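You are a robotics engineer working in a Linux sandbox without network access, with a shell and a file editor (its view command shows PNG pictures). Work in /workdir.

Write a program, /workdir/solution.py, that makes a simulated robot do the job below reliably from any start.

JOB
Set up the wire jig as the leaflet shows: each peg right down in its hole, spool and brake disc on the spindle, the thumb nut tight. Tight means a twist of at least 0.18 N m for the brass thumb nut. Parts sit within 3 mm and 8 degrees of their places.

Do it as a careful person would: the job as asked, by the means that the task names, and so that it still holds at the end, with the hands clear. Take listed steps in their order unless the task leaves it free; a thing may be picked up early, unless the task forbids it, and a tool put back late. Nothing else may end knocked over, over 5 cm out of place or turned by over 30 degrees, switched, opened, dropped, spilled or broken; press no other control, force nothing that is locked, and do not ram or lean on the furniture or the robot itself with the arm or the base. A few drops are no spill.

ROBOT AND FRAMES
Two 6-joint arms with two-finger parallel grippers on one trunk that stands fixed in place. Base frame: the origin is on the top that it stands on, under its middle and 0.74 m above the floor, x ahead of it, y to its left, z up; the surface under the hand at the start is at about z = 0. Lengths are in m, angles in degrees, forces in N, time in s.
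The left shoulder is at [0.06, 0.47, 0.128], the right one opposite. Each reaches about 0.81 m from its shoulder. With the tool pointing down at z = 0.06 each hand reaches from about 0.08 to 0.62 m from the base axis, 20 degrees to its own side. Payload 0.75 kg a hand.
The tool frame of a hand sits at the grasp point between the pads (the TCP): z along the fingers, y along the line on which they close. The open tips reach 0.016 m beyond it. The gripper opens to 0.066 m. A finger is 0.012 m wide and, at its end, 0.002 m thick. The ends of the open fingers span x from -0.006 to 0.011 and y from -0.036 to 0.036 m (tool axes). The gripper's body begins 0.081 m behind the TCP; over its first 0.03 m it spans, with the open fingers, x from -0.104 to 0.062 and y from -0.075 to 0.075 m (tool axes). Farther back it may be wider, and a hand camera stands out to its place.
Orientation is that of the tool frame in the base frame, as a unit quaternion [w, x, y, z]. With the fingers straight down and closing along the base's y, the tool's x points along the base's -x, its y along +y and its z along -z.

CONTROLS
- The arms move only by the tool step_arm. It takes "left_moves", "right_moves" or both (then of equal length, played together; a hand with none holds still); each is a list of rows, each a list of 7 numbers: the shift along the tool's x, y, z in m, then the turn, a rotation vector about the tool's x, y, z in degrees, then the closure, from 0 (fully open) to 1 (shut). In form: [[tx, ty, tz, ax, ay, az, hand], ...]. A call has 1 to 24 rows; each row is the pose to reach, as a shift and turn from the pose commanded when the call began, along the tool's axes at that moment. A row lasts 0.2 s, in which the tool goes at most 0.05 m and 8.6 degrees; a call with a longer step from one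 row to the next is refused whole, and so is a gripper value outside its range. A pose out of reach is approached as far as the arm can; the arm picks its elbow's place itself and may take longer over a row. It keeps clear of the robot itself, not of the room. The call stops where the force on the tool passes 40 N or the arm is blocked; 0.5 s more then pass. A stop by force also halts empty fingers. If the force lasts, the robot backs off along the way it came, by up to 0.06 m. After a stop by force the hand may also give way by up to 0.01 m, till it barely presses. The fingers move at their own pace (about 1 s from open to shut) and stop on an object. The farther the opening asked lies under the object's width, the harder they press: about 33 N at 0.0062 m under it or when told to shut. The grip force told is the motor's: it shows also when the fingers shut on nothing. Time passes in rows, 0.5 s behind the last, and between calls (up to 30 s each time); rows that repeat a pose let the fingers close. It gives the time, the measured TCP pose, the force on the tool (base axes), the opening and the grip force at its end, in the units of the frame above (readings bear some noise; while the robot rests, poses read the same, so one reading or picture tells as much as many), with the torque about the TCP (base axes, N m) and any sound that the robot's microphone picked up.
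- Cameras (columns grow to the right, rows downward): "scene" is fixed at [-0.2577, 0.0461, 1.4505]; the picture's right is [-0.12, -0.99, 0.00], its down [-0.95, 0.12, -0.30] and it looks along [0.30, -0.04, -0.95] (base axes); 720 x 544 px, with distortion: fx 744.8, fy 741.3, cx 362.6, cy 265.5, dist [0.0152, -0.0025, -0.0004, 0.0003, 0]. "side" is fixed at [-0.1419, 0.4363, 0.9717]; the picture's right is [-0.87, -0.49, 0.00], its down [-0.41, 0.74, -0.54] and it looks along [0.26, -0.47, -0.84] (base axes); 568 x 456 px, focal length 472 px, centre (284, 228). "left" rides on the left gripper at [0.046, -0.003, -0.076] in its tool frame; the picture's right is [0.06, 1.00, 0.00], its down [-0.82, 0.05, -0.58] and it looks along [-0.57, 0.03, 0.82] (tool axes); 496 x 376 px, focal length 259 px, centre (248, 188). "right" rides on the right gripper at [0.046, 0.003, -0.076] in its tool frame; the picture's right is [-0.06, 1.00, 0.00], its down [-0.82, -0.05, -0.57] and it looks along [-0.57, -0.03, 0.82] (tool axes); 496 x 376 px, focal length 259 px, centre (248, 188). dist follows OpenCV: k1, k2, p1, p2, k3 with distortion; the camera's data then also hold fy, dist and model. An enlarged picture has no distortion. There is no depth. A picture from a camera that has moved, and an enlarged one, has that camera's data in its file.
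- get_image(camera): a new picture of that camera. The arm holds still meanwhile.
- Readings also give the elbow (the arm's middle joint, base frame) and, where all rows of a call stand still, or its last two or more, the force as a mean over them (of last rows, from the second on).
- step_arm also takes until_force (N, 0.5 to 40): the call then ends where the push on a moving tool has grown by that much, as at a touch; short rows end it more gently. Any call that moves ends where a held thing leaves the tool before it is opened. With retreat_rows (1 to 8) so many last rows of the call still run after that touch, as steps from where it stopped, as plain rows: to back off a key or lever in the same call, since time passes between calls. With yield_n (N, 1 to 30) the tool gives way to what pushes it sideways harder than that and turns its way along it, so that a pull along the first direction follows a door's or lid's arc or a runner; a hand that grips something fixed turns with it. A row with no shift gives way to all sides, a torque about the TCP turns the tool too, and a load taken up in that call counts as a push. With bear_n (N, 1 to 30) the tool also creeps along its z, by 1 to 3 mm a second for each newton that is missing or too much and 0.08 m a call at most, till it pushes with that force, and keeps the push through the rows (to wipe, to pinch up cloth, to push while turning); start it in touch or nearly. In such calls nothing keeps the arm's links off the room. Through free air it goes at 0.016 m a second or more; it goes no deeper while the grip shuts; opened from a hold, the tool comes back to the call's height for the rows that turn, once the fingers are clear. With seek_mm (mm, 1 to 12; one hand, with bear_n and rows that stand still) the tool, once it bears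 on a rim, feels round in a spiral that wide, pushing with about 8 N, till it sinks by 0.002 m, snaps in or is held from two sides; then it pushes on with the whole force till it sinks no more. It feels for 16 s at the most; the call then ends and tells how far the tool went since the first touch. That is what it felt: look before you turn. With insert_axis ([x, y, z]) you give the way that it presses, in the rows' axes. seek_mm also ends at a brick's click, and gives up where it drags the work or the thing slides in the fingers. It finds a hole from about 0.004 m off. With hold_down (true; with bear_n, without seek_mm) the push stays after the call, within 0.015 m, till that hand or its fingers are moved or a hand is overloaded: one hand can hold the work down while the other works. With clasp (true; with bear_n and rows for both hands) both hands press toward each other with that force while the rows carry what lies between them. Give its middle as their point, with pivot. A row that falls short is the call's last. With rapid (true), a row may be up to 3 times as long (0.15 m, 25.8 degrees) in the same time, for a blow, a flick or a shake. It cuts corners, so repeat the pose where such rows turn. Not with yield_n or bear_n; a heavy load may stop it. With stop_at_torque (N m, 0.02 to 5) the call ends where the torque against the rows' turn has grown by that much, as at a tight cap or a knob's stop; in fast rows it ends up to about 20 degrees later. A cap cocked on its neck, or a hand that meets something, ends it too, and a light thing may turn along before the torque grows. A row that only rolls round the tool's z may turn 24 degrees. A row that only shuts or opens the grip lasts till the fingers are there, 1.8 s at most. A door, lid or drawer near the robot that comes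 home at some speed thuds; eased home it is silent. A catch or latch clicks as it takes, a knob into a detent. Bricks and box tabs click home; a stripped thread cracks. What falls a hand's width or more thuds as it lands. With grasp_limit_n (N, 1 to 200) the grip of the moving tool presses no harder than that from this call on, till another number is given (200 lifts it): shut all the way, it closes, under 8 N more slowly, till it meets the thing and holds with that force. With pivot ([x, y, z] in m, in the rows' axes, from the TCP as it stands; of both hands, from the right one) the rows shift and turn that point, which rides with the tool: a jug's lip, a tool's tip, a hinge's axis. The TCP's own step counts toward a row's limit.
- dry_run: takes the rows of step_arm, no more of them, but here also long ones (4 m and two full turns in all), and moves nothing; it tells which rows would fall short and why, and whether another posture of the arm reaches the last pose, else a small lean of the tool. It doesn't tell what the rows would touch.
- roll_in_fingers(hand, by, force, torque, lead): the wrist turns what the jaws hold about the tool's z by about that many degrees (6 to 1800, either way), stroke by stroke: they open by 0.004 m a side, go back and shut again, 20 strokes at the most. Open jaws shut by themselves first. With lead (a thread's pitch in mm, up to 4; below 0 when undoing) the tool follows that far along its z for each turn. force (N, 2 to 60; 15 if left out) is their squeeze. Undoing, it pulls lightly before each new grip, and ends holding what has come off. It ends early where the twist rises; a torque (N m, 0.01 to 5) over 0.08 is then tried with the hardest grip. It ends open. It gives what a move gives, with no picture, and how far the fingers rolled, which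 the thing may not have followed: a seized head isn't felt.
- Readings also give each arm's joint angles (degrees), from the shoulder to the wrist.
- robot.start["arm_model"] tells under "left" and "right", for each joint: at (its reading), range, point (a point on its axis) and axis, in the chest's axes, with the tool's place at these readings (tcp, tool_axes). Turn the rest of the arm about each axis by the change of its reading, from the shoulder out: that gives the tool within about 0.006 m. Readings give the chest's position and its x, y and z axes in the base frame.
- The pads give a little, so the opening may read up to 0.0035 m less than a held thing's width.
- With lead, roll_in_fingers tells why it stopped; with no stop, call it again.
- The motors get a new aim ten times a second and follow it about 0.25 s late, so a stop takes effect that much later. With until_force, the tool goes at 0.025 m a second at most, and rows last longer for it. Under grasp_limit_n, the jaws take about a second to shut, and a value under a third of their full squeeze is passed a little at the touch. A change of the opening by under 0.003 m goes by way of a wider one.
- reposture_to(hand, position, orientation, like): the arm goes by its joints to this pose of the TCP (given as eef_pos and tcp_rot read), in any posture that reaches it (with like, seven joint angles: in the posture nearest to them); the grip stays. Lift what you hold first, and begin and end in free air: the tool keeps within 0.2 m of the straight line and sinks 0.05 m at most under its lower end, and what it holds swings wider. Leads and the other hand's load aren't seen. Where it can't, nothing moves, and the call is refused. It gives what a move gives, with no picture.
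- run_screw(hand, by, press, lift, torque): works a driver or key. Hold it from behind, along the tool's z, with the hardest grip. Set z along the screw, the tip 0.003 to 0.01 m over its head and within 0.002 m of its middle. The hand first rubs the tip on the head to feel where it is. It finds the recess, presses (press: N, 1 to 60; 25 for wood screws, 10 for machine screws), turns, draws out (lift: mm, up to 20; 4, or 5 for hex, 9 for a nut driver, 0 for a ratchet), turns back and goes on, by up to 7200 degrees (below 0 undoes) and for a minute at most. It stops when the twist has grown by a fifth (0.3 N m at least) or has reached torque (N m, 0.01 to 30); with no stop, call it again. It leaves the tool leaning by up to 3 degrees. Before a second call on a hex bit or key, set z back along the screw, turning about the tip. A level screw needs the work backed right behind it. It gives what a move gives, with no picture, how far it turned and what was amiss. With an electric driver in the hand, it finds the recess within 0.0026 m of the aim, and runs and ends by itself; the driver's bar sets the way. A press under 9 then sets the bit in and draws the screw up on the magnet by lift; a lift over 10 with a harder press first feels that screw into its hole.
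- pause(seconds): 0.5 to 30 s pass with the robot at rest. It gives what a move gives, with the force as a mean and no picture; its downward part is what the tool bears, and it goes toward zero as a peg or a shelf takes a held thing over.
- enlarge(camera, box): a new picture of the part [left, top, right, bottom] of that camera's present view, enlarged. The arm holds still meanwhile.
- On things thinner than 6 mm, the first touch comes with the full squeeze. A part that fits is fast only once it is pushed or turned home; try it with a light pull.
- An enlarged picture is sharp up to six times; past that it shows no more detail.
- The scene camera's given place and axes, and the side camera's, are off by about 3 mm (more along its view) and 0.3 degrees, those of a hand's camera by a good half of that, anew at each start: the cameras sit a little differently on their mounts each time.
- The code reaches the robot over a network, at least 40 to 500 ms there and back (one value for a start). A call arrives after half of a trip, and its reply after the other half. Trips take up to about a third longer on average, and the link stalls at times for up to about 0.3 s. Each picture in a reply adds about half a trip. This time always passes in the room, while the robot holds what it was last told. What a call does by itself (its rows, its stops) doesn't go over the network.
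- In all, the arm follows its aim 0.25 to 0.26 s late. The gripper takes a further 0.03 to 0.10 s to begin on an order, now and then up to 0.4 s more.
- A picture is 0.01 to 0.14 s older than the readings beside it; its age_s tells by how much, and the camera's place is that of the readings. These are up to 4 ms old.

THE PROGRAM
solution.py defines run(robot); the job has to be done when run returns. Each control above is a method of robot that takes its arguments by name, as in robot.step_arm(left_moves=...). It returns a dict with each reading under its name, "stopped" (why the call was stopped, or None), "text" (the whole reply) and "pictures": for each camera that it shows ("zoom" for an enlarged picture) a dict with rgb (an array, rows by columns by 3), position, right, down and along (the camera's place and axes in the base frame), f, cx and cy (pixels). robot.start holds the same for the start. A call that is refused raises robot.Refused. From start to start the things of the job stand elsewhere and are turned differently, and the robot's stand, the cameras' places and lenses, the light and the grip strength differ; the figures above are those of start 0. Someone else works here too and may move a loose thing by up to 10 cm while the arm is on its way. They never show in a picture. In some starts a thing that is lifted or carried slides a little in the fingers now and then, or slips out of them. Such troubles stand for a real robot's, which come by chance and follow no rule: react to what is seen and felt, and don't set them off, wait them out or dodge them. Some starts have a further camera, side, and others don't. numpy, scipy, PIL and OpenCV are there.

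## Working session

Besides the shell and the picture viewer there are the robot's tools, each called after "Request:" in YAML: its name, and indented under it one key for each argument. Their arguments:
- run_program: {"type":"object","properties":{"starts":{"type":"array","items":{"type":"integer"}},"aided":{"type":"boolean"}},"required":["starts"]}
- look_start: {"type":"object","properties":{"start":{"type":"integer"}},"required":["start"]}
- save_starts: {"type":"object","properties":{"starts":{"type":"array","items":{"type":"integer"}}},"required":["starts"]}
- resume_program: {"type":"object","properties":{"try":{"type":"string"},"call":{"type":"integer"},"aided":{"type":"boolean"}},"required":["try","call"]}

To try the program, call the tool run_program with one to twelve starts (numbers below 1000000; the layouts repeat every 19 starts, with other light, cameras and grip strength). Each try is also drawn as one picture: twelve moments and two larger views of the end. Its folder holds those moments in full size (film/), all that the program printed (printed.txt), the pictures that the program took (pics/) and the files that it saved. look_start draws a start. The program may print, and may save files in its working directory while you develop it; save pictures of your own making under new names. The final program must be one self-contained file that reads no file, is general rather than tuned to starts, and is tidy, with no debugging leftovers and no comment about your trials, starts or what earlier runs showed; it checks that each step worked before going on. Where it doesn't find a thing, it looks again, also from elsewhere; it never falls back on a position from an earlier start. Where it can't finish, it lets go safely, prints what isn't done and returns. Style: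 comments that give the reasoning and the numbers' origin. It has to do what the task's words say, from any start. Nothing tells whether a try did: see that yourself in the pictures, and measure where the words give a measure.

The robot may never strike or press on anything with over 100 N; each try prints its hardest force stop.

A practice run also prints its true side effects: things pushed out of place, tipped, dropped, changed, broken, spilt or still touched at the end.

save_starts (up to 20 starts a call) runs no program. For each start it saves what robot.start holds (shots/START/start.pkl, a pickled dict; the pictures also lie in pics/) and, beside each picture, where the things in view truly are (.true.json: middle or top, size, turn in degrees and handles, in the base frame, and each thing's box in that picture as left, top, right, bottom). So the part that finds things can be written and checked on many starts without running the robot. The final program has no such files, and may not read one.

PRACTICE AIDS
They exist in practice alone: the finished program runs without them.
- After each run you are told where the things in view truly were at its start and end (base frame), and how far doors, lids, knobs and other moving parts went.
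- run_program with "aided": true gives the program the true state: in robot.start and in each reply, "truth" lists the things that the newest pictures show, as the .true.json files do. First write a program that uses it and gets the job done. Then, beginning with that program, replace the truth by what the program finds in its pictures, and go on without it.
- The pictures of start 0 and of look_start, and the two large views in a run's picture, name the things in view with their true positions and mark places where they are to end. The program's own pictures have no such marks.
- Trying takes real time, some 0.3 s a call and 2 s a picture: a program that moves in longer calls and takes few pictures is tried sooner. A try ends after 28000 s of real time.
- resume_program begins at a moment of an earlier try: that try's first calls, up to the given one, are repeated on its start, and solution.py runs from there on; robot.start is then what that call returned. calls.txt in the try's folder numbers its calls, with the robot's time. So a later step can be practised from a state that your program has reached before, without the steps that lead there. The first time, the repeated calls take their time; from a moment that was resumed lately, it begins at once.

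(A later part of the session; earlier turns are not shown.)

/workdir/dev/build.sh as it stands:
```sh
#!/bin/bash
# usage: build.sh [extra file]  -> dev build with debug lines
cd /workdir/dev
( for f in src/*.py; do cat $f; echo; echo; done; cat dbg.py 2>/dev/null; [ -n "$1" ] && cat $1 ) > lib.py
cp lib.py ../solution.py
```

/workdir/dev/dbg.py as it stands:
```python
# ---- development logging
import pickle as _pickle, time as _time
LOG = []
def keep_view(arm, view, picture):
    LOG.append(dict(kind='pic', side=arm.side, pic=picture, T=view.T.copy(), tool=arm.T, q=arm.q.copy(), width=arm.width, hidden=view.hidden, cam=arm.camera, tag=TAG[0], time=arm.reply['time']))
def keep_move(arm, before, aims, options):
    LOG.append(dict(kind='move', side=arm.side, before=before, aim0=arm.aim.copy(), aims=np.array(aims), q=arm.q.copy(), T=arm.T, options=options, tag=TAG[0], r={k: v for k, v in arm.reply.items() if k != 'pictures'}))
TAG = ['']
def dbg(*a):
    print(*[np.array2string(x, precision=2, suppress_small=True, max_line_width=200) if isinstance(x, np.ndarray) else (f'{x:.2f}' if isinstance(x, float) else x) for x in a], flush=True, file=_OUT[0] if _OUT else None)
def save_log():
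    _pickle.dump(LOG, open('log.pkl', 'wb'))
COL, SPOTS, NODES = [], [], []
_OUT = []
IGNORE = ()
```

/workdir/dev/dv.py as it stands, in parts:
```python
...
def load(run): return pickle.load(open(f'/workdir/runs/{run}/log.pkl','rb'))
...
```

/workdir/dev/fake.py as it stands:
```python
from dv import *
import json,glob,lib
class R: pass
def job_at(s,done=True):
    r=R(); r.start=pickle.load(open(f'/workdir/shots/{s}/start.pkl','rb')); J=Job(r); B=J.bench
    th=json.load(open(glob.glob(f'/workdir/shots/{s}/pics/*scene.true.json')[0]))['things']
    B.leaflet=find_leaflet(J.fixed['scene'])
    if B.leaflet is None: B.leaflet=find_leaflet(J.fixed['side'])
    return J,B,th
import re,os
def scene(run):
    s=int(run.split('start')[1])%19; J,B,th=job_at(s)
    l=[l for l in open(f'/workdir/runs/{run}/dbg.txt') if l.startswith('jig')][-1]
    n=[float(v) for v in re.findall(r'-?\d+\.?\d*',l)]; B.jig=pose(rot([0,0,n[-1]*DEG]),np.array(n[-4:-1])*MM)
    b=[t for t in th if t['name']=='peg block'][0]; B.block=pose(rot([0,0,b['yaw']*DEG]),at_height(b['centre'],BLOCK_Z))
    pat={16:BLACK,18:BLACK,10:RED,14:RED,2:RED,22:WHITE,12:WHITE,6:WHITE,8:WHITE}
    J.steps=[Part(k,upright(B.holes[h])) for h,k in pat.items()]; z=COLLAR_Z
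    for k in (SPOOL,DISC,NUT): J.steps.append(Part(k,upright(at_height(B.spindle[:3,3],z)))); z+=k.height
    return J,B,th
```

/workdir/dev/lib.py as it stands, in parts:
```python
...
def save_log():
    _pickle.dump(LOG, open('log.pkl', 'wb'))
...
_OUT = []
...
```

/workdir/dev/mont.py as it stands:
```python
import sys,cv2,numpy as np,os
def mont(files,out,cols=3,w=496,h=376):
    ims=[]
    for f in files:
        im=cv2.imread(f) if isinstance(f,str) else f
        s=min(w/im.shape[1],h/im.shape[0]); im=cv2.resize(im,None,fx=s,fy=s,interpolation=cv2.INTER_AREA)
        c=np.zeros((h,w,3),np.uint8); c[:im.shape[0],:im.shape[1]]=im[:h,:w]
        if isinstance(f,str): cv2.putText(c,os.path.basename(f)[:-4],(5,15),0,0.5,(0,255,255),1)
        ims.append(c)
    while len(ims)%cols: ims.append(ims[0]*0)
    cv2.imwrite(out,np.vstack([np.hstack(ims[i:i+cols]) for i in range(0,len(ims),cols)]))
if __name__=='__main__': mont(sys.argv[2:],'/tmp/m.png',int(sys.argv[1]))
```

View /tmp/m.png

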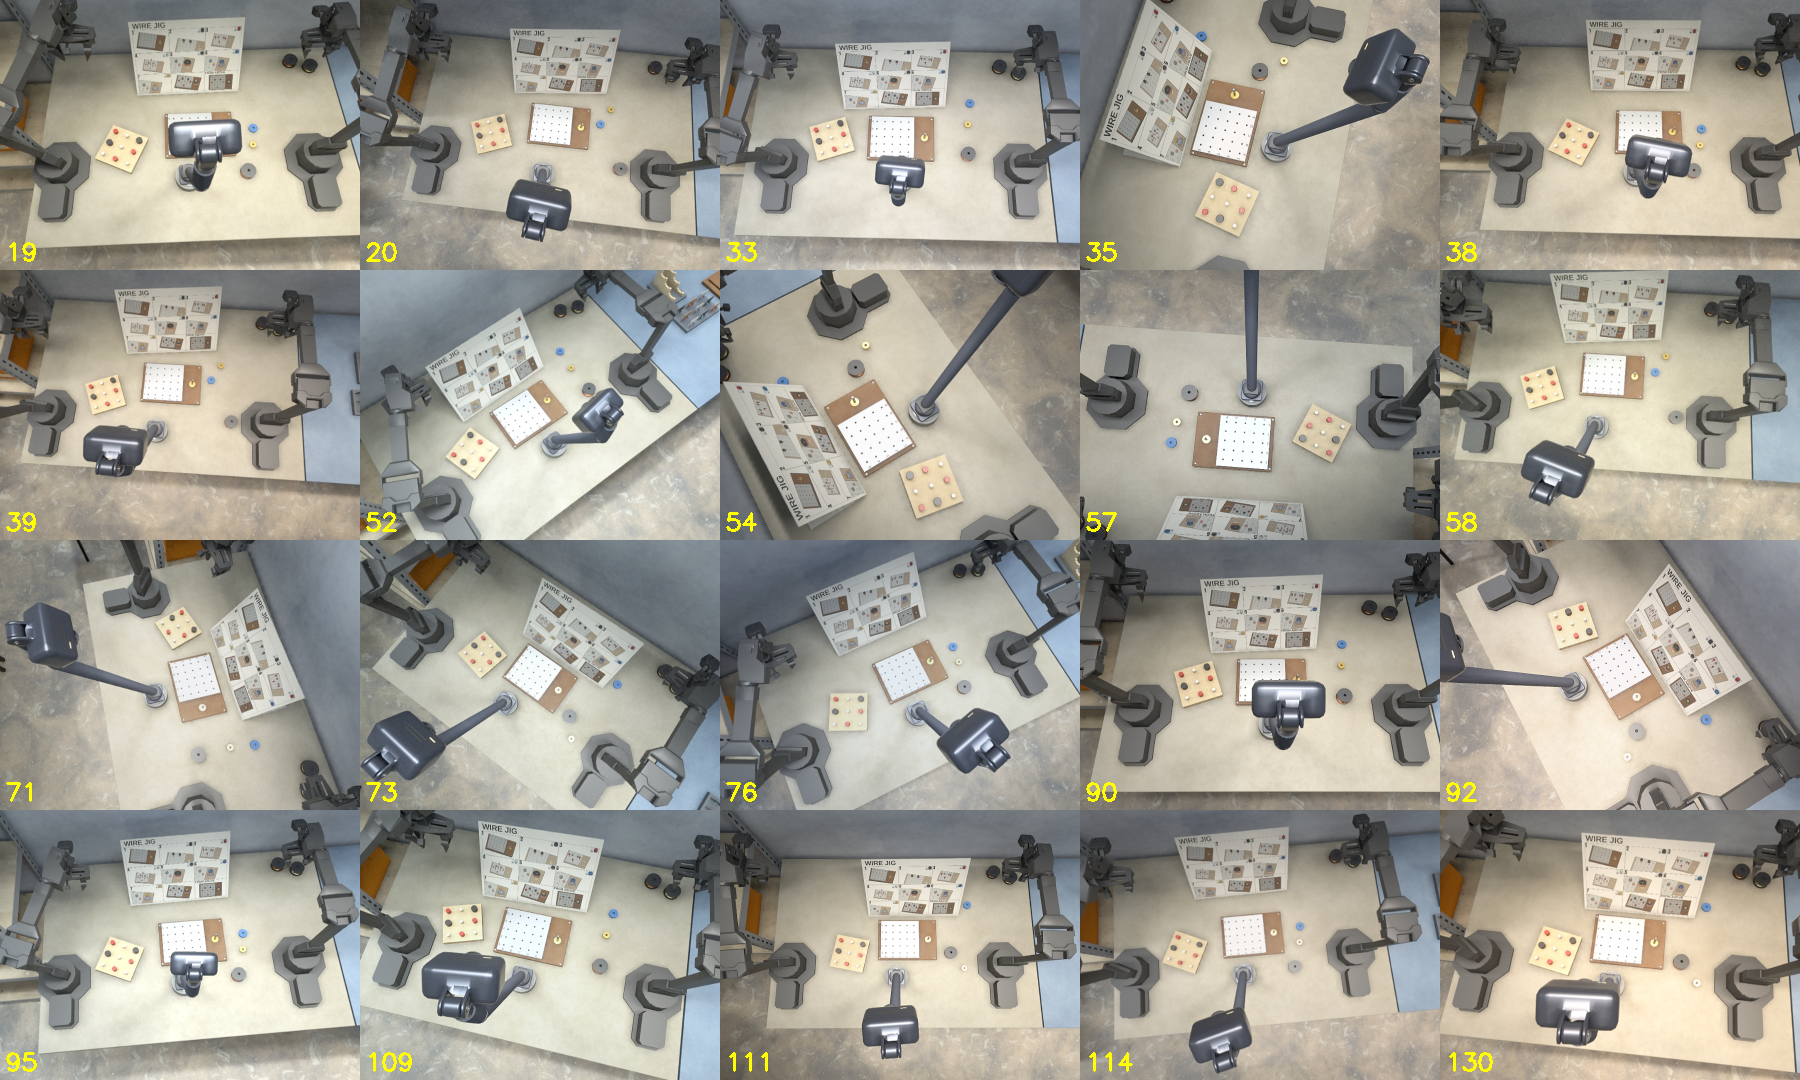

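```bash
cd /workdir/dev; cat > x_ign.py <<'E'
import os as _os
_run = run
def run(robot):
  global IGNORE
  s = int(_os.getcwd().split('start')[-1])
  IGNORE = ('side', 'leaflet') if s in (73, 130, 7) else ('side',)
  _OUT.append(open('dbg.txt','w'))
  try: _run(robot)
  finally: save_log()
E
./build.sh x_ign.py; python3 -c "import lib" && python3 b9.py 026_start225
```

```text
026_start225 l0.0/-0 l0.0/-0 l0.0/-0 l0.2/-0 l0.1/-0 l0.0/-0 l0.0/-0 l0.0/-0 l0.1/-0 r0.0/-0 r2.3/-16 r0.1/-0
```

Request:
run_program:
  starts: [19,38,90,35,57,71,73,7,225]

```text
start 19: the program ran to its end; ended at 700 s after 529 calls; force stops 0; side effects: none; picture: runs/027_start19/film.png
truly, at the start (base frame, m): large black peg middle [0.145, 0.293, 0.025], turned -115.0 degrees; large black peg middle [0.149, 0.181, 0.025], turned -115.0 degrees; medium red peg middle [0.078, 0.268, 0.025], turned -115.0 degrees; medium red peg middle [0.19, 0.272, 0.025], turned -115.0 degrees; medium red peg middle [0.103, 0.202, 0.025], turned -115.0 degrees; small white peg middle [0.099, 0.314, 0.025], turned -115.0 degrees; small white peg middle [0.169, 0.227, 0.025], turned -115.0 degrees; small white peg middle [0.058, 0.223, 0.025], turned -115.0 degrees; small white peg middle [0.124, 0.248, 0.025], turned -115.0 degrees; jig wire spool middle [0.017, -0.218, 0.013], turned -88.0 degrees; brake disc middle [0.195, -0.263, 0.005], turned 74.0 degrees; brass thumb nut middle [0.122, -0.251, 0.007], turned 94.0 degrees; brass wire spool middle [0.48, -0.545, 0.013], turned -90.0 degrees; copper wire spool middle [0.51, -0.465, 0.013], turned -90.0 degrees; peg block middle [0.124, 0.248, 0.011], turned -115.0 degrees
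truly, at the end (base frame, m): large black peg middle [0.207, 0.017, 0.03], turned -129.0 degrees; large black peg middle [0.207, -0.047, 0.03], turned -114.0 degrees; medium red peg middle [0.111, -0.015, 0.03], turned -130.0 degrees; medium red peg middle [0.175, -0.079, 0.03], turned -129.0 degrees; medium red peg middle [0.175, 0.049, 0.03], turned -111.0 degrees; small white peg middle [0.143, 0.017, 0.03], turned -129.0 degrees; small white peg middle [0.143, -0.047, 0.03], turned -129.0 degrees; small white peg middle [0.239, -0.015, 0.03], turned -100.0 degrees; small white peg middle [0.175, -0.015, 0.03], turned -114.0 degrees; jig wire spool middle [0.175, -0.143, 0.031], turned -104.0 degrees; brake disc middle [0.175, -0.143, 0.049], turned 89.0 degrees; brass thumb nut middle [0.175, -0.143, 0.061], turned 78.0 degrees; peg block middle [0.124, 0.249, 0.011], turned -114.0 degrees; brass wire spool middle [0.48, -0.545, 0.013], turned -90.0 degrees; copper wire spool middle [0.51, -0.465, 0.013], turned -90.0 degrees
All parts are seen in their places, and the thumb nut is tight.

start 38: the program ran to its end; ended at 735 s after 552 calls; force stops 0; side effects: none; picture: runs/027_start38/film.png
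truly, at the start (base frame, m): large black peg middle [0.145, 0.293, 0.025], turned -115.0 degrees; large black peg middle [0.149, 0.181, 0.025], turned -115.0 degrees; medium red peg middle [0.078, 0.268, 0.025], turned -115.0 degrees; medium red peg middle [0.19, 0.272, 0.025], turned -115.0 degrees; medium red peg middle [0.103, 0.202, 0.025], turned -115.0 degrees; small white peg middle [0.099, 0.314, 0.025], turned -115.0 degrees; small white peg middle [0.169, 0.227, 0.025], turned -115.0 degrees; small white peg middle [0.058, 0.223, 0.025], turned -115.0 degrees; small white peg middle [0.124, 0.248, 0.025], turned -115.0 degrees; jig wire spool middle [0.017, -0.218, 0.013], turned -88.0 degrees; brake disc middle [0.195, -0.263, 0.005], turned 74.0 degrees; brass thumb nut middle [0.122, -0.251, 0.007], turned 94.0 degrees; brass wire spool middle [0.48, -0.545, 0.013], turned -90.0 degrees; copper wire spool middle [0.51, -0.465, 0.013], turned -90.0 degrees; peg block middle [0.124, 0.248, 0.011], turned -115.0 degrees
truly, at the end (base frame, m): large black peg middle [0.207, 0.017, 0.03], turned -129.0 degrees; large black peg middle [0.207, -0.047, 0.03], turned -115.0 degrees; medium red peg middle [0.111, -0.015, 0.03], turned -115.0 degrees; medium red peg middle [0.175, -0.079, 0.03], turned -130.0 degrees; medium red peg middle [0.175, 0.049, 0.03], turned -118.0 degrees; small white peg middle [0.175, -0.015, 0.03], turned -119.0 degrees; small white peg middle [0.143, 0.017, 0.03], turned -115.0 degrees; small white peg middle [0.239, -0.015, 0.03], turned -99.0 degrees; small white peg middle [0.143, -0.047, 0.03], turned -115.0 degrees; jig wire spool middle [0.176, -0.143, 0.031], turned 94.0 degrees; brake disc middle [0.175, -0.143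, 0.049], turned 89.0 degrees; brass thumb nut middle [0.175, -0.143, 0.061], turned 73.0 degrees; brass wire spool middle [0.48, -0.545, 0.013], turned -90.0 degrees; peg block middle [0.122, 0.246, 0.011], turned -115.0 degrees; copper wire spool middle [0.51, -0.465, 0.013], turned -90.0 degrees
All parts are seen in their places, and the thumb nut is tight.

start 90: the program ran to its end; ended at 902 s after 533 calls; force stops 0; side effects: none; picture: runs/027_start90/film.png
truly, at the start (base frame, m): large black peg middle [0.147, 0.326, 0.025], turned -71.0 degrees; large black peg middle [0.227, 0.247, 0.025], turned -71.0 degrees; medium red peg middle [0.116, 0.262, 0.025], turned -71.0 degrees; medium red peg middle [0.195, 0.342, 0.025], turned -71.0 degrees; medium red peg middle [0.179, 0.231, 0.025], turned -71.0 degrees; small white peg middle [0.1, 0.31, 0.025], turned -71.0 degrees; small white peg middle [0.211, 0.294, 0.025], turned -71.0 degrees; small white peg middle [0.132, 0.215, 0.025], turned -71.0 degrees; small white peg middle [0.163, 0.278, 0.025], turned -71.0 degrees; jig wire spool middle [0.112, -0.267, 0.013], turned -90.0 degrees; brake disc middle [0.337, -0.284, 0.005], turned -75.0 degrees; brass thumb nut middle [0.24, -0.27, 0.007], turned -70.0 degrees; brass wire spool middle [0.48, -0.495, 0.013], turned -90.0 degrees; copper wire spool middle [0.51, -0.415, 0.013], turned -90.0 degrees; peg block middle [0.163, 0.278, 0.011], turned -71.0 degrees; stepped side panel middle [0.305, -0.873, 0.106], turned -90.0 degrees
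truly, at the end (base frame, m): large black peg middle [0.207, 0.003, 0.03], turned -87.0 degrees; large black peg middle [0.207, 0.067, 0.03], turned -86.0 degrees; medium red peg middle [0.111, 0.035, 0.03], turned -86.0 degrees; medium red peg middle [0.175, 0.099, 0.03], turned -101.0 degrees; medium red peg middle [0.175, -0.029, 0.03], turned -86.0 degrees; small white peg middle [0.143, 0.003, 0.03], turned -67.0 degrees; small white peg middle [0.143, 0.067, 0.03], turned -102.0 degrees; small white peg middle [0.239, 0.035, 0.03], turned -68.0 degrees; small white peg middle [0.175, 0.035, 0.03], turned -86.0 degrees; jig wire spool middle [0.175, -0.093, 0.031], turned -90.0 degrees; brake disc middle [0.175, -0.093, 0.049], turned -30.0 degrees; brass thumb nut middle [0.175, -0.093, 0.061], turned -55.0 degrees; peg block middle [0.162, 0.277, 0.011], turned -71.0 degrees; brass wire spool middle [0.48, -0.495, 0.013], turned -90.0 degrees; copper wire spool middle [0.51, -0.415, 0.013], turned -90.0 degrees; black earring card middle [0.171, -0.843, 0.039], turned -90.0 degrees
All parts are seen in their places, and the thumb nut is tight.

start 35: the program ran to its end; ended at 742 s after 514 calls; force stops 0; side effects: none; picture: runs/027_start35/film.png
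truly, at the start (base frame, m): large black peg middle [0.12, 0.26, 0.025], turned -102.0 degrees; large black peg middle [0.149, 0.152, 0.025], turned -102.0 degrees; medium red peg middle [0.061, 0.221, 0.025], turned -102.0 degrees; medium red peg middle [0.169, 0.25, 0.025], turned -102.0 degrees; medium red peg middle [0.1, 0.162, 0.025], turned -102.0 degrees; small white peg middle [0.071, 0.27, 0.025], turned -102.0 degrees; small white peg middle [0.159, 0.201, 0.025], turned -102.0 degrees; small white peg middle [0.051, 0.172, 0.025], turned -102.0 degrees; small white peg middle [0.11, 0.211, 0.025], turned -102.0 degrees; jig wire spool middle [0.113, -0.245, 0.013], turned -93.0 degrees; brake disc middle [0.344, -0.333, 0.005], turned 61.0 degrees; brass thumb nut middle [0.042, -0.303, 0.007], turned -139.0 degrees; brass wire spool middle [0.48, -0.545, 0.013], turned -90.0 degrees; copper wire spool middle [0.51, -0.465, 0.013], turned -90.0 degrees; leaflet middle [0.388, -0.078, 0.133], turned -89.0 degrees
truly, at the end (base frame, m): large black peg middle [0.207, -0.047, 0.03], turned -102.0 degrees; large black peg middle [0.207, 0.017, 0.03], turned -101.0 degrees; medium red peg middle [0.111, -0.015, 0.03], turned -101.0 degrees; medium red peg middle [0.175, -0.079, 0.03], turned -116.0 degrees; medium red peg middle [0.175, 0.049, 0.03], turned -86.0 degrees; small white peg middle [0.143, -0.047, 0.03], turned -86.0 degrees; small white peg middle [0.175, -0.015, 0.03], turned -102.0 degrees; small white peg middle [0.239, -0.015, 0.03], turned -87.0 degrees; small white peg middle [0.143, 0.017, 0.03], turned -102.0 degrees; jig wire spool middle [0.175, -0.143, 0.031], turned -93.0 degrees; brake disc middle [0.175, -0.143, 0.049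], turned -89.0 degrees; brass thumb nut middle [0.175, -0.143, 0.061], turned 167.0 degrees; brass wire spool middle [0.48, -0.545, 0.013], turned -90.0 degrees; copper wire spool middle [0.51, -0.465, 0.013], turned -90.0 degrees; peg block middle [0.109, 0.211, 0.011], turned -102.0 degrees
Trouble: the brake disc can't be reached as it lies.
All parts are seen in their places, and the thumb nut is tight.

start 57: the program ran to its end; ended at 680 s after 523 calls; force stops 0; side effects: none; picture: runs/027_start57/film.png
truly, at the start (base frame, m): large black peg middle [0.145, 0.293, 0.025], turned -115.0 degrees; large black peg middle [0.149, 0.181, 0.025], turned -115.0 degrees; medium red peg middle [0.078, 0.268, 0.025], turned -115.0 degrees; medium red peg middle [0.19, 0.272, 0.025], turned -115.0 degrees; medium red peg middle [0.103, 0.202, 0.025], turned -115.0 degrees; small white peg middle [0.099, 0.314, 0.025], turned -115.0 degrees; small white peg middle [0.169, 0.227, 0.025], turned -115.0 degrees; small white peg middle [0.058, 0.223, 0.025], turned -115.0 degrees; small white peg middle [0.124, 0.248, 0.025], turned -115.0 degrees; jig wire spool middle [0.017, -0.218, 0.013], turned -88.0 degrees; brake disc middle [0.195, -0.263, 0.005], turned 74.0 degrees; brass thumb nut middle [0.122, -0.251, 0.007], turned 94.0 degrees; brass wire spool middle [0.48, -0.545, 0.013], turned -90.0 degrees; copper wire spool middle [0.51, -0.465, 0.013], turned -90.0 degrees; peg block middle [0.124, 0.248, 0.011], turned -115.0 degrees
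truly, at the end (base frame, m): large black peg middle [0.207, 0.017, 0.03], turned -130.0 degrees; large black peg middle [0.207, -0.047, 0.03], turned -115.0 degrees; medium red peg middle [0.175, 0.049, 0.03], turned -100.0 degrees; medium red peg middle [0.175, -0.079, 0.03], turned -130.0 degrees; medium red peg middle [0.111, -0.015, 0.03], turned -132.0 degrees; small white peg middle [0.143, -0.047, 0.03], turned -115.0 degrees; small white peg middle [0.239, -0.015, 0.03], turned -130.0 degrees; small white peg middle [0.143, 0.017, 0.03], turned -99.0 degrees; small white peg middle [0.175, -0.015, 0.03], turned -115.0 degrees; jig wire spool middle [0.175, -0.143, 0.031], turned -118.0 degrees; brake disc middle [0.175, -0.143, 0.049], turned 89.0 degrees; brass thumb nut middle [0.175, -0.143, 0.061], turned 74.0 degrees; peg block middle [0.124, 0.248, 0.011], turned -114.0 degrees; brass wire spool middle [0.48, -0.545, 0.013], turned -90.0 degrees; copper wire spool middle [0.51, -0.465, 0.013], turned -90.0 degrees
All parts are seen in their places, and the thumb nut is tight.

start 71: the program ran to its end; ended at 834 s after 557 calls; force stops 0; side effects: none; picture: runs/027_start71/film.png
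truly, at the start (base frame, m): large black peg middle [0.147, 0.326, 0.025], turned -71.0 degrees; large black peg middle [0.227, 0.247, 0.025], turned -71.0 degrees; medium red peg middle [0.116, 0.262, 0.025], turned -71.0 degrees; medium red peg middle [0.195, 0.342, 0.025], turned -71.0 degrees; medium red peg middle [0.179, 0.231, 0.025], turned -71.0 degrees; small white peg middle [0.1, 0.31, 0.025], turned -71.0 degrees; small white peg middle [0.211, 0.294, 0.025], turned -71.0 degrees; small white peg middle [0.132, 0.215, 0.025], turned -71.0 degrees; small white peg middle [0.163, 0.278, 0.025], turned -71.0 degrees; jig wire spool middle [0.112, -0.267, 0.013], turned -90.0 degrees; brake disc middle [0.337, -0.284, 0.005], turned -75.0 degrees; brass thumb nut middle [0.24, -0.27, 0.007], turned -70.0 degrees; brass wire spool middle [0.48, -0.495, 0.013], turned -90.0 degrees; copper wire spool middle [0.51, -0.415, 0.013], turned -90.0 degrees; peg block middle [0.163, 0.278, 0.011], turned -71.0 degrees; leaflet middle [0.405, 0.035, 0.133], turned -87.0 degrees
truly, at the end (base frame, m): large black peg middle [0.207, 0.067, 0.03], turned -86.0 degrees; large black peg middle [0.207, 0.003, 0.03], turned -86.0 degrees; medium red peg middle [0.111, 0.035, 0.03], turned -86.0 degrees; medium red peg middle [0.175, -0.029, 0.03], turned -101.0 degrees; medium red peg middle [0.175, 0.099, 0.03], turned -86.0 degrees; small white peg middle [0.143, 0.003, 0.03], turned -71.0 degrees; small white peg middle [0.239, 0.035, 0.03], turned -102.0 degrees; small white peg middle [0.143, 0.067, 0.03], turned -71.0 degrees; small white peg middle [0.175, 0.035, 0.03], turned -86.0 degrees; jig wire spool middle [0.175, -0.093, 0.031], turned -90.0 degrees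; brake disc middle [0.175, -0.093, 0.049], turned -31.0 degrees; brass thumb nut middle [0.175, -0.093, 0.061], turned -61.0 degrees; peg block middle [0.162, 0.278, 0.011], turned -71.0 degrees; brass wire spool middle [0.48, -0.495, 0.013], turned -90.0 degrees; copper wire spool middle [0.51, -0.415, 0.013], turned -90.0 degrees
Trouble: the white peg is no longer where it was.
All parts are seen in their places, and the thumb nut is tight.

start 73: the program ran to its end; ended at 780 s after 539 calls; force stops 0; side effects: none; picture: runs/027_start73/film.png
truly, at the start (base frame, m): large black peg middle [0.12, 0.26, 0.025], turned -102.0 degrees; large black peg middle [0.149, 0.152, 0.025], turned -102.0 degrees; medium red peg middle [0.061, 0.221, 0.025], turned -102.0 degrees; medium red peg middle [0.169, 0.25, 0.025], turned -102.0 degrees; medium red peg middle [0.1, 0.162, 0.025], turned -102.0 degrees; small white peg middle [0.071, 0.27, 0.025], turned -102.0 degrees; small white peg middle [0.159, 0.201, 0.025], turned -102.0 degrees; small white peg middle [0.051, 0.172, 0.025], turned -102.0 degrees; small white peg middle [0.11, 0.211, 0.025], turned -102.0 degrees; jig wire spool middle [0.113, -0.245, 0.013], turned -93.0 degrees; brake disc middle [0.344, -0.333, 0.005], turned 61.0 degrees; brass thumb nut middle [0.042, -0.303, 0.007], turned -139.0 degrees; brass wire spool middle [0.48, -0.545, 0.013], turned -90.0 degrees; copper wire spool middle [0.51, -0.465, 0.013], turned -90.0 degrees; peg block middle [0.11, 0.211, 0.011], turned -102.0 degrees; leaflet middle [0.388, -0.078, 0.133], turned -89.0 degrees
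truly, at the end (base frame, m): large black peg middle [0.207, -0.047, 0.03], turned -101.0 degrees; large black peg middle [0.207, 0.017, 0.03], turned -101.0 degrees; medium red peg middle [0.111, -0.015, 0.03], turned -100.0 degrees; medium red peg middle [0.175, -0.079, 0.03], turned -118.0 degrees; medium red peg middle [0.175, 0.049, 0.03], turned -87.0 degrees; small white peg middle [0.143, -0.047, 0.03], turned -87.0 degrees; small white peg middle [0.239, -0.015, 0.03], turned -101.0 degrees; small white peg middle [0.143, 0.017, 0.03], turned -85.0 degrees; small white peg middle [0.175, -0.015, 0.03], turned -102.0 degrees; jig wire spool middle [0.175, -0.143, 0.031], turned -93.0 degrees; brake disc middle [0.175, -0.143, 0.049], turned -89.0 degrees; brass thumb nut middle [0.175, -0.143, 0.061], turned 172.0 degrees; brass wire spool middle [0.48, -0.545, 0.013], turned -90.0 degrees; copper wire spool middle [0.51, -0.465, 0.013], turned -90.0 degrees; peg block middle [0.111, 0.211, 0.011], turned -101.0 degrees; leaflet middle [0.388, -0.078, 0.133], turned -89.0 degrees
Trouble: the brake disc can't be reached as it lies.
All parts are seen in their places, and the thumb nut is tight.

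start 7: the program ran to its end; ended at 84 s after 51 calls; force stops 0; side effects: none; picture: runs/027_start7/film.png
truly, at the start (base frame, m): large black peg middle [0.287, 0.302, 0.025], turned -96.0 degrees; large black peg middle [0.327, 0.198, 0.025], turned -96.0 degrees; medium red peg middle [0.232, 0.257, 0.025], turned -96.0 degrees; medium red peg middle [0.337, 0.297, 0.025], turned -96.0 degrees; medium red peg middle [0.277, 0.202, 0.025], turned -96.0 degrees; small white peg middle [0.237, 0.307, 0.025], turned -96.0 degrees; small white peg middle [0.332, 0.247, 0.025], turned -96.0 degrees; small white peg middle [0.227, 0.207, 0.025], turned -96.0 degrees; small white peg middle [0.282, 0.252, 0.025], turned -96.0 degrees; jig wire spool middle [0.067, -0.308, 0.013], turned -156.0 degrees; brake disc middle [0.35, -0.297, 0.005], turned 87.0 degrees; brass thumb nut middle [0.222, -0.239, 0.007], turned 116.0 degrees; brass wire spool middle [0.48, -0.495, 0.013], turned -90.0 degrees; copper wire spool middle [0.51, -0.415, 0.013], turned -90.0 degrees; peg block middle [0.282, 0.252, 0.011], turned -96.0 degrees; stepped side panel middle [0.305, -0.873, 0.106], turned -90.0 degrees
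truly, at the end (base frame, m): large black peg middle [0.287, 0.302, 0.025], turned -96.0 degrees; large black peg middle [0.327, 0.198, 0.025], turned -96.0 degrees; medium red peg middle [0.232, 0.257, 0.025], turned -96.0 degrees; medium red peg middle [0.337, 0.297, 0.025], turned -96.0 degrees; medium red peg middle [0.277, 0.202, 0.025], turned -96.0 degrees; small white peg middle [0.237, 0.307, 0.025], turned -96.0 degrees; small white peg middle [0.332, 0.247, 0.025], turned -96.0 degrees; small white peg middle [0.227, 0.207, 0.025], turned -96.0 degrees; small white peg middle [0.282, 0.252, 0.025], turned -96.0 degrees; jig wire spool middle [0.067, -0.308, 0.013], turned -156.0 degrees; brake disc middle [0.35, -0.297, 0.005], turned 87.0 degrees; brass thumb nut middle [0.222, -0.239, 0.007], turned 116.0 degrees; peg block middle [0.282, 0.252, 0.011], turned -96.0 degrees; brass wire spool middle [0.48, -0.495, 0.013], turned -90.0 degrees; copper wire spool middle [0.51, -0.415, 0.013], turned -90.0 degrees; black earring card middle [0.171, -0.843, 0.039], turned -90.0 degrees
Trouble: the leaflet can't be read.
Not done: no part was fitted.

start 225: the program ran to its end; ended at 866 s after 586 calls; force stops 0; side effects: none; picture: runs/027_start225/film.png
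truly, at the start (base frame, m): large black peg middle [0.12, 0.26, 0.025], turned -102.0 degrees; large black peg middle [0.149, 0.152, 0.025], turned -102.0 degrees; medium red peg middle [0.061, 0.221, 0.025], turned -102.0 degrees; medium red peg middle [0.169, 0.25, 0.025], turned -102.0 degrees; medium red peg middle [0.1, 0.162, 0.025], turned -102.0 degrees; small white peg middle [0.071, 0.27, 0.025], turned -102.0 degrees; small white peg middle [0.159, 0.201, 0.025], turned -102.0 degrees; small white peg middle [0.051, 0.172, 0.025], turned -102.0 degrees; small white peg middle [0.11, 0.211, 0.025], turned -102.0 degrees; jig wire spool middle [0.113, -0.245, 0.013], turned -93.0 degrees; brake disc middle [0.344, -0.333, 0.005], turned 61.0 degrees; brass thumb nut middle [0.042, -0.303, 0.007], turned -139.0 degrees; brass wire spool middle [0.48, -0.545, 0.013], turned -90.0 degrees; copper wire spool middle [0.51, -0.465, 0.013], turned -90.0 degrees; peg block middle [0.11, 0.211, 0.011], turned -102.0 degrees; leaflet middle [0.388, -0.078, 0.133], turned -89.0 degrees
truly, at the end (base frame, m): large black peg middle [0.207, 0.017, 0.03], turned -102.0 degrees; large black peg middle [0.207, -0.047, 0.03], turned -101.0 degrees; medium red peg middle [0.111, -0.015, 0.03], turned -102.0 degrees; medium red peg middle [0.175, -0.079, 0.03], turned -117.0 degrees; medium red peg middle [0.175, 0.049, 0.03], turned -86.0 degrees; small white peg middle [0.143, -0.047, 0.03], turned -87.0 degrees; small white peg middle [0.175, -0.015, 0.03], turned -101.0 degrees; small white peg middle [0.239, -0.015, 0.03], turned -87.0 degrees; small white peg middle [0.143, 0.017, 0.03], turned -102.0 degrees; jig wire spool middle [0.175, -0.143, 0.031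], turned -92.0 degrees; brake disc middle [0.175, -0.143, 0.049], turned -89.0 degrees; brass thumb nut middle [0.175, -0.143, 0.061], turned -152.0 degrees; brass wire spool middle [0.48, -0.545, 0.013], turned -90.0 degrees; copper wire spool middle [0.51, -0.465, 0.013], turned -90.0 degrees; peg block middle [0.11, 0.211, 0.011], turned -102.0 degrees; leaflet middle [0.388, -0.078, 0.133], turned -89.0 degrees
Trouble: the thumb nut is no longer where it was.
All parts are seen in their places, and the thumb nut is tight.
```

```bash
cd /workdir/dev; cat ../runs/027_start7/dbg.txt | cut -c1-200; cat src/26_leaflet.py; for r in 35 73; do grep -n "TROUBLE" -B8 -A12 ../runs/027_start$r/dbg.txt | cut -c1-170; done
```

```text
leaflet 0.71 [0.22, 0.24, 0.42, 0.72]
jig 25 1.8158889 1.2042329 [170.15  38.25  26.  ] -89.92
sight 25 [ 1.49  1.18 -0.83] [-0.04  0.04  0.02]
sight 21 [-0.37  0.33  1.09] [-0.02 -0.02  0.21]
sight 19 [ 0.19 -3.7  -1.99] [ 0.17 -0.05 -0.45]
sight 23 [-0.    0.54  0.8 ] [-0.08  0.23  0.2 ]
sight 23 [-0.43 -0.39 -0.25] [-0.1  -0.13 -0.12]
errors right [ 0.19  0.2   0.79 -1.39  0.89  7.11] [-1.4   6.52  2.06]
leaflet 0.65 [0.31, 0.37, 0.49, 0.69]
sight 22 [-3.97  1.11  1.4 ] [0.02 0.01 0.  ]
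sight 21 [1.08 1.2  0.31] [0.01 0.01 0.01]
sight 13 [2.71 1.7  0.85] [0.04 0.03 0.13]
sight 14 [-0.09  0.34 -0.76] [-0.03  0.05  0.01]
sight 23 [-0.16 -0.02 -0.21] [-0.05 -0.01 -0.01]
errors left [ 0.08  0.35 -0.34 -0.45 -0.07 -4.65] [-6.63  3.52  0.51]
leaflet 0.75 [0.42, 0.42, 0.42, 0.74]
TROUBLE the leaflet can't be read
# The leaflet is an A3 sheet that leans back by 30 degrees. Its frame: the origin in the middle
# of its lower edge, x to the right, y up the sheet. Drawn here, in mm: its border and its three
# dark pictures of the board. The last of them is the one "from above".
LEAFLET_AXES, LEAFLET_Z = rot([0, 0, -90 * DEG]) @ rot([60 * DEG, 0, 0]), 0.009
PANEL_LINES = [rectangle(85.8, 10, 182.6, 78), rectangle(91, 13.5, 153, 74.8)]
PANEL = Drawing(PANEL_LINES, 3 * MM)
LEAFLET = Drawing([rectangle(-210, 0, 210, 297), PANEL_LINES[0],
                   [(-40.6, 85.5), (55.4, 69.3), (40.6, 10), (-55.8, 27)],
                   [(-175.6, 260.3), (-78.8, 244), (-93.6, 185.4), (-190.4, 202)]], 15 * MM)
PANEL_MIDDLE, PANEL_SCALE = np.array([0.122, 0.0442, 0.0]), 0.361


def find_leaflet(view):
    """The leaflet's pose, or None. It stands ahead of the robot and faces it."""
    edges = Edges(view, blur=0.8)
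    finds = [edges.fit(LEAFLET, pose(LEAFLET_AXES, [x, y, LEAFLET_Z]), [0.05, 0.05, 0, 0, 0, 20 * DEG])
             for x in np.arange(0.27, 0.62, 0.08) for y in np.arange(-0.24, 0.25, 0.08)]
    score, T = edges.fit(LEAFLET, max(finds, key=lambda f: f[0])[1], [0.01, 0.01, 0.006, 0, 0, 2 * DEG])
    dbg('leaflet', score, sorted(round(float(f[0]), 2) for f in finds)[-4:])  # DBG
    return T if score > LEAFLET_SCORE else None


def read_pattern(view, leaflet):
    """{hole's number: kind of peg} from the picture "from above", or None if it isn't clear."""
    score, T = Edges(view).fit(PANEL, leaflet, [0.015, 0.015, 0.015, 0, 0, 3 * DEG], leaflet[:3, :3])
    pattern = {}
    for hole, node in enumerate(PANEL_MIDDLE + PANEL_SCALE * GRID):
        # Printed radii in mm: a hole 1.1, a white peg 2.2, a red one 3.2, a black one 4.3.
        core, rim, plate = (np.median(view.colours(apply(T, node + r * MM * ring(8))), 0) for r in (0.5, 2.7, 5.5))
        core, rim = core / plate, rim / plate
        NODES.append((core, rim))  # DBG
        if rim[0] > 1.5 * rim[1]:
            pattern[hole] = RED
        elif rim.mean() < 0.6 and core.mean() < 0.6:
            pattern[hole] = BLACK
        elif core.mean() > 1.15:
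            pattern[hole] = WHITE
        elif core.mean() > 0.95 or rim.mean() < 0.8:    # no empty hole either
            return None
    dbg('panel', score)  # DBG
    return pattern if score > 0.4 and pattern else None
169-plan left brake disc 9.00 None
170-plan right brake disc 9.00 None
171-plan left brake disc 9.00 None
172-plan right brake disc 9.00 None
173-plan left brake disc 9.00 None
174-plan right brake disc 9.00 None
175-plan left brake disc 9.00 None
176-plan right brake disc 9.00 None
177:TROUBLE the brake disc can't be reached as it lies
178-== brake disc 1 452.40
179-sight 5 [0.35 0.08 0.45] [0.09 0.07 0.36]
180-seated brake disc 0.02 [-0.36 -0.44 -0.69] 0.02 [-0.1  -0.04  2.09] False 455.90
181-sight 7 [ 0.06  0.84 -0.45] [ 0.04  0.61 -0.44]
182-seated brake disc 0.01 [-0.23 -0.42 -0.28] 0.03 [-0.32 -0.07  2.52] False 461.40
183-identify brake disc [0.56 0.7 ] [0.14 1.05 0.  ] 1.00 0.00
184-plan left brake disc 9.00 None
185-plan right brake disc 2.78 -16.00
186-refit 0.85 [0.35 0.24 0.  ]
187-at grasp [-0.23 -0.37 -0.18]
188-sight 7 [-0.34  0.06 -0.06] [-0.3   0.07 -0.03]
189-hold 0.70 [ 1.32 -0.18 -1.05] -16.05 34.00
171-plan left brake disc 9.00 None
172-plan right brake disc 9.00 None
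173-plan left brake disc 9.00 None
174-plan right brake disc 9.00 None
175-plan left brake disc 9.00 None
176-plan right brake disc 9.00 None
177-plan left brake disc 9.00 None
178-plan right brake disc 9.00 None
179:TROUBLE the brake disc can't be reached as it lies
180-== brake disc 1 470.30
181-sight 6 [ 0.11 -0.02  0.13] [ 0.12 -0.02  0.14]
182-seated brake disc 0.02 [-0.1  -0.14 -0.31] 0.02 [-0.11 -0.03  4.63] True 474.60
183-sight 6 [ 0.3   0.09 -0.68] [ 0.14  0.16 -0.64]
184-seated brake disc 0.02 [ 0.   -0.01 -0.04] 0.02 [-0.29 -0.21  5.08] True 479.90
185-identify brake disc [0.67 0.67] [ 0.29 -0.59  0.  ] 1.00 -0.00
186-plan left brake disc 9.00 None
187-plan right brake disc 2.71 -16.00
188-refit 0.92 [-0.52  0.04  0.  ]
189-at grasp [ 0.59 -0.48  0.01]
190-sight 8 [-0.22  0.28 -0.2 ] [-0.2  0.2 -0.2]
191-hold 0.83 [ 0.61 -0.15 -0.52] -16.00 34.00
```

```bash
cd /workdir/dev; grep -n "TROUBLE" -B6 -A10 ../runs/027_start71/dbg.txt | cut -c1-170;  grep -n "TROUBLE" -B6 -A36 ../runs/027_start225/dbg.txt | cut -c1-170; cat idx.py raw.py
```

```text
80-seated red peg 0.83 [ 0.11  0.1  -0.96] 0.67 [0.05 0.67 1.  ] True 240.30
81-== white peg 0 240.30
82-identify white peg [0.6  0.41 0.41 0.6 ] [ 0.35 -0.11  0.  ] 1.00 21.00
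83-plan left white peg 0.05 -0.00
84-plan right white peg 9.00 None
85-refit 0.35 [-0.03 -0.44  0.  ]
86:TROUBLE the white peg is no longer where it was
87-== white peg 1 256.00
88-sight 11 [-0.16  0.2   0.22] [-0.14  0.19  0.21]
89-seated white peg 0.00 [ 0.15 -0.02  0.01] 0.01 [0.69 0.29 4.14] True 259.40
90-sight 9 [ 0.27 -0.24 -0.04] [ 0.14 -0.12 -0.05]
91-seated white peg 0.00 [-0.08 -0.73 -0.14] 0.05 [-0.03  0.06  3.67] True 264.70
92-identify white peg [0.51 0.38 0.46 0.51 0.18 0.19 0.2  0.26 0.2  0.17 0.17 0.27] [ 0.63 -1.11  0.  ] 1.00 21.00
93-plan left white peg 0.02 -0.00
94-plan right white peg 2.21 32.00
95-refit 0.62 [-0.65  0.04  0.  ]
96-at grasp [ 0.26 -0.38  0.29]
178-seated brake disc 0.75 [-0.1  -0.57  0.06] 0.71 [-0.02 -0.58  1.  ] True 559.10
179-== thumb nut 0 559.10
180-identify thumb nut [0.61 0.61 0.24] [-0.46 -1.04  0.  ] 1.00 -0.00
181-plan left thumb nut 9.00 None
182-plan right thumb nut 0.06 -0.00
183-refit 0.00 [-2.26  0.4   0.  ]
184:TROUBLE the thumb nut is no longer where it was
185-== thumb nut 1 579.20
186-sight 4 [ 0.26 -0.08 -0.25] [ 0.24 -0.09 -0.26]
187-seated thumb nut 0.06 [0.3  0.42 0.65] 0.05 [ 0.14 -0.02  1.  ] True 582.20
188-sight 5 [ 1.01  0.65 -0.7 ] [ 0.96  0.61 -0.67]
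189-seated thumb nut 0.05 [0.09 0.59 0.85] 0.05 [-0.2  -0.18  1.27] True 587.30
190-identify thumb nut [0.   0.   0.02 0.   0.   0.   0.   0.   0.   0.   0.  ] [ 13.97 -11.35   0.  ] 1.00 -0.00
191-block 0.91 [107.04 213.34  21.  ]
192-block 0.52 [ 186.13 -102.7    21.  ]
193-block 0.50 [186.51  12.03  21.  ]
194-block 0.39 [494.15 477.07  21.  ]
195-loose thu0.68(109,-313,1) spa0.39(471,-540,1)
196-identify thumb nut [0.64 0.64 0.31] [-0.53 -0.5   0.  ] 1.00 -0.00
197-plan left thumb nut 9.00 None
198-plan right thumb nut 0.03 -0.00
199-refit 0.53 [ 0.26 -0.71  0.  ]
200-at grasp [-0.64 -0.29 -0.04]
201-sight 6 [-0.04 -0.03 -0.13] [-0.04 -0.03 -0.13]
202-hold 0.54 [ 0.61 -0.16 -0.88] 1.64 27.00
203-dab 0 [0. 0.] [-0.86 -1.07 -5.02] [0.6, 1.3, 3.6]
204-push [0.74 0.71 1.27] [1.1, 3.9, 11.3]
205-hold 0.58 [-0.02 -0.06  0.38] 2.72 27.00
206-stroke 20 61.00 [ 0.27  0.01 -0.82] 26.40 -156.88
207-stroke 20 59.91 [ 0.2  -0.02 -1.38] 27.20 -156.88
208-stroke 20 58.81 [ 0.48 -0.05  0.4 ] 26.60 -156.88
209-stroke 20 57.72 [ 0.33 -0.22  0.01] 27.20 -156.88
210-stroke 20 56.62 [ 0.11 -0.71  0.02] 26.60 -156.88
211-stroke 20 55.53 [0.82 0.26 0.1 ] 27.00 -156.88
212-stroke 200 54.44 [-0.12 -0.32  0.8 ] 26.80 -156.88
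213-snug -35.10 26.20 [  0.18  -0.21 -20.01]
214-stroke 200 54.00 [ 0.07 -0.31 -1.49] 27.00 -54.38
215-not tight 0 0.26 26.20 0.23
216-stroke 200 54.00 [-0.16 -0.07 -0.32] 26.80 -43.38
217-tight 1 0.26 12.16 26.20 0.01
218-sight 7 [ 0.15 -0.04  0.32] [ 0.13 -0.04  0.31]
219-seated thumb nut 0.58 [-0.02 -0.41  0.98] 0.59 [-0.01 -0.44  1.08] True 831.60
220-sight none
from dv import *
L=[e for e in load(sys.argv[1]) if e['kind'] in('pic','scene')]
tag,part=sys.argv[2],sys.argv[3] if len(sys.argv)>3 else ''
print(' '.join(f"{k}:{e['time']:.0f}({e['guess'][0,3]*1e3:.0f},{e['guess'][1,3]*1e3:.0f})" for k,e in enumerate(L) if e['tag']==tag and e.get('part','').startswith(part) and 'guess' in e))
from dv import *
ims=[]
for a in sys.argv[2:]:
    run,ks=a.split(':'); L=[e for e in load(run) if e['kind'] in('pic','scene')]
    for k in ks.split(','):
        im=cv2.resize(np.ascontiguousarray(np.asarray(L[int(k)]['pic']['rgb'])[...,::-1]),(372,282),interpolation=cv2.INTER_AREA); cv2.putText(im,f'{run[-3:]}:{k}',(4,16),0,.5,(0,255,255),1); ims.append(im)
mont(ims,'/tmp/m.png',int(sys.argv[1]))
```

```bash
cd /workdir/dev; sed -n 150,168p ../runs/027_start35/dbg.txt | cut -c1-150 | uniq -c; python3 - <<'E'
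from dv import *
L=[e for e in load('027_start7') if e['kind'] in('pic','scene')]
print([(k,e['tag'],e.get('side')) for k,e in enumerate(L)])
ims=[np.ascontiguousarray(np.asarray(e['pic']['rgb'])[...,::-1]) for e in L if e['kind']=='pic']
print([i.shape for i in ims])
sel=[ims[5],ims[6],ims[12],ims[13]]
mont([cv2.resize(i,(640,480)) for i in sel],'/tmp/m.png',2)
E
```

```text
      1 hold 0.65 [ 0.02  0.04 -0.42] -0.45 54.00
      1 sight 9 [-0.46  0.15  0.46] [-0.24  0.12  0.24]
      1 seated spool 0.68 [-0.37 -0.59 -0.38] 0.56 [-0.32 -0.79  1.  ] True 433.40
      1 == brake disc 0 433.40
      1 identify brake disc [0.53 0.54 0.21 0.22 0.08 0.09 0.24 0.23 0.   0.09] [ 2.08 -5.14  0.  ] -1.00 10.00
      1 plan left brake disc 9.00 None
      1 plan right brake disc 9.00 None
      1 plan left brake disc 9.00 None
      1 plan right brake disc 9.00 None
      1 plan left brake disc 9.00 None
      1 plan right brake disc 9.00 None
      1 plan left brake disc 9.00 None
      1 plan right brake disc 9.00 None
      1 plan left brake disc 9.00 None
      1 plan right brake disc 9.00 None
      1 plan left brake disc 9.00 None
      1 plan right brake disc 9.00 None
      1 plan left brake disc 9.00 None
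      1 plan right brake disc 9.00 None
[(0, 'prepare', None), (1, 'prepare', None), (2, 'prepare', None), (3, 'prepare', None), (4, 'prepare', None), (5, 'prepare', None), (6, 'prepare', None), (7, 'prepare', None), (8, 'prepare', None), (9, 'calibrate', 'right'), (10, 'calibrate', 'right'), (11, 'calibrate', 'right'), (12, 'calibrate', 'right'), (13, 'calibrate', 'right'), (14, 'calibrate', 'right'), (15, 'calibrate', 'right'), (16, 'calibrate', 'left'), (17, 'calibrate', 'left'), (18, 'calibrate', 'left'), (19, 'calibrate', 'left'), (20, 'calibrate', 'left'), (21, 'calibrate', 'left'), (22, 'calibrate', 'left')]
[(376, 496, 3), (376, 496, 3), (376, 496, 3), (376, 496, 3), (376, 496, 3), (376, 496, 3), (376, 496, 3), (376, 496, 3), (376, 496, 3), (376, 496, 3), (376, 496, 3), (376, 496, 3), (376, 496, 3), (376, 496, 3)]
```

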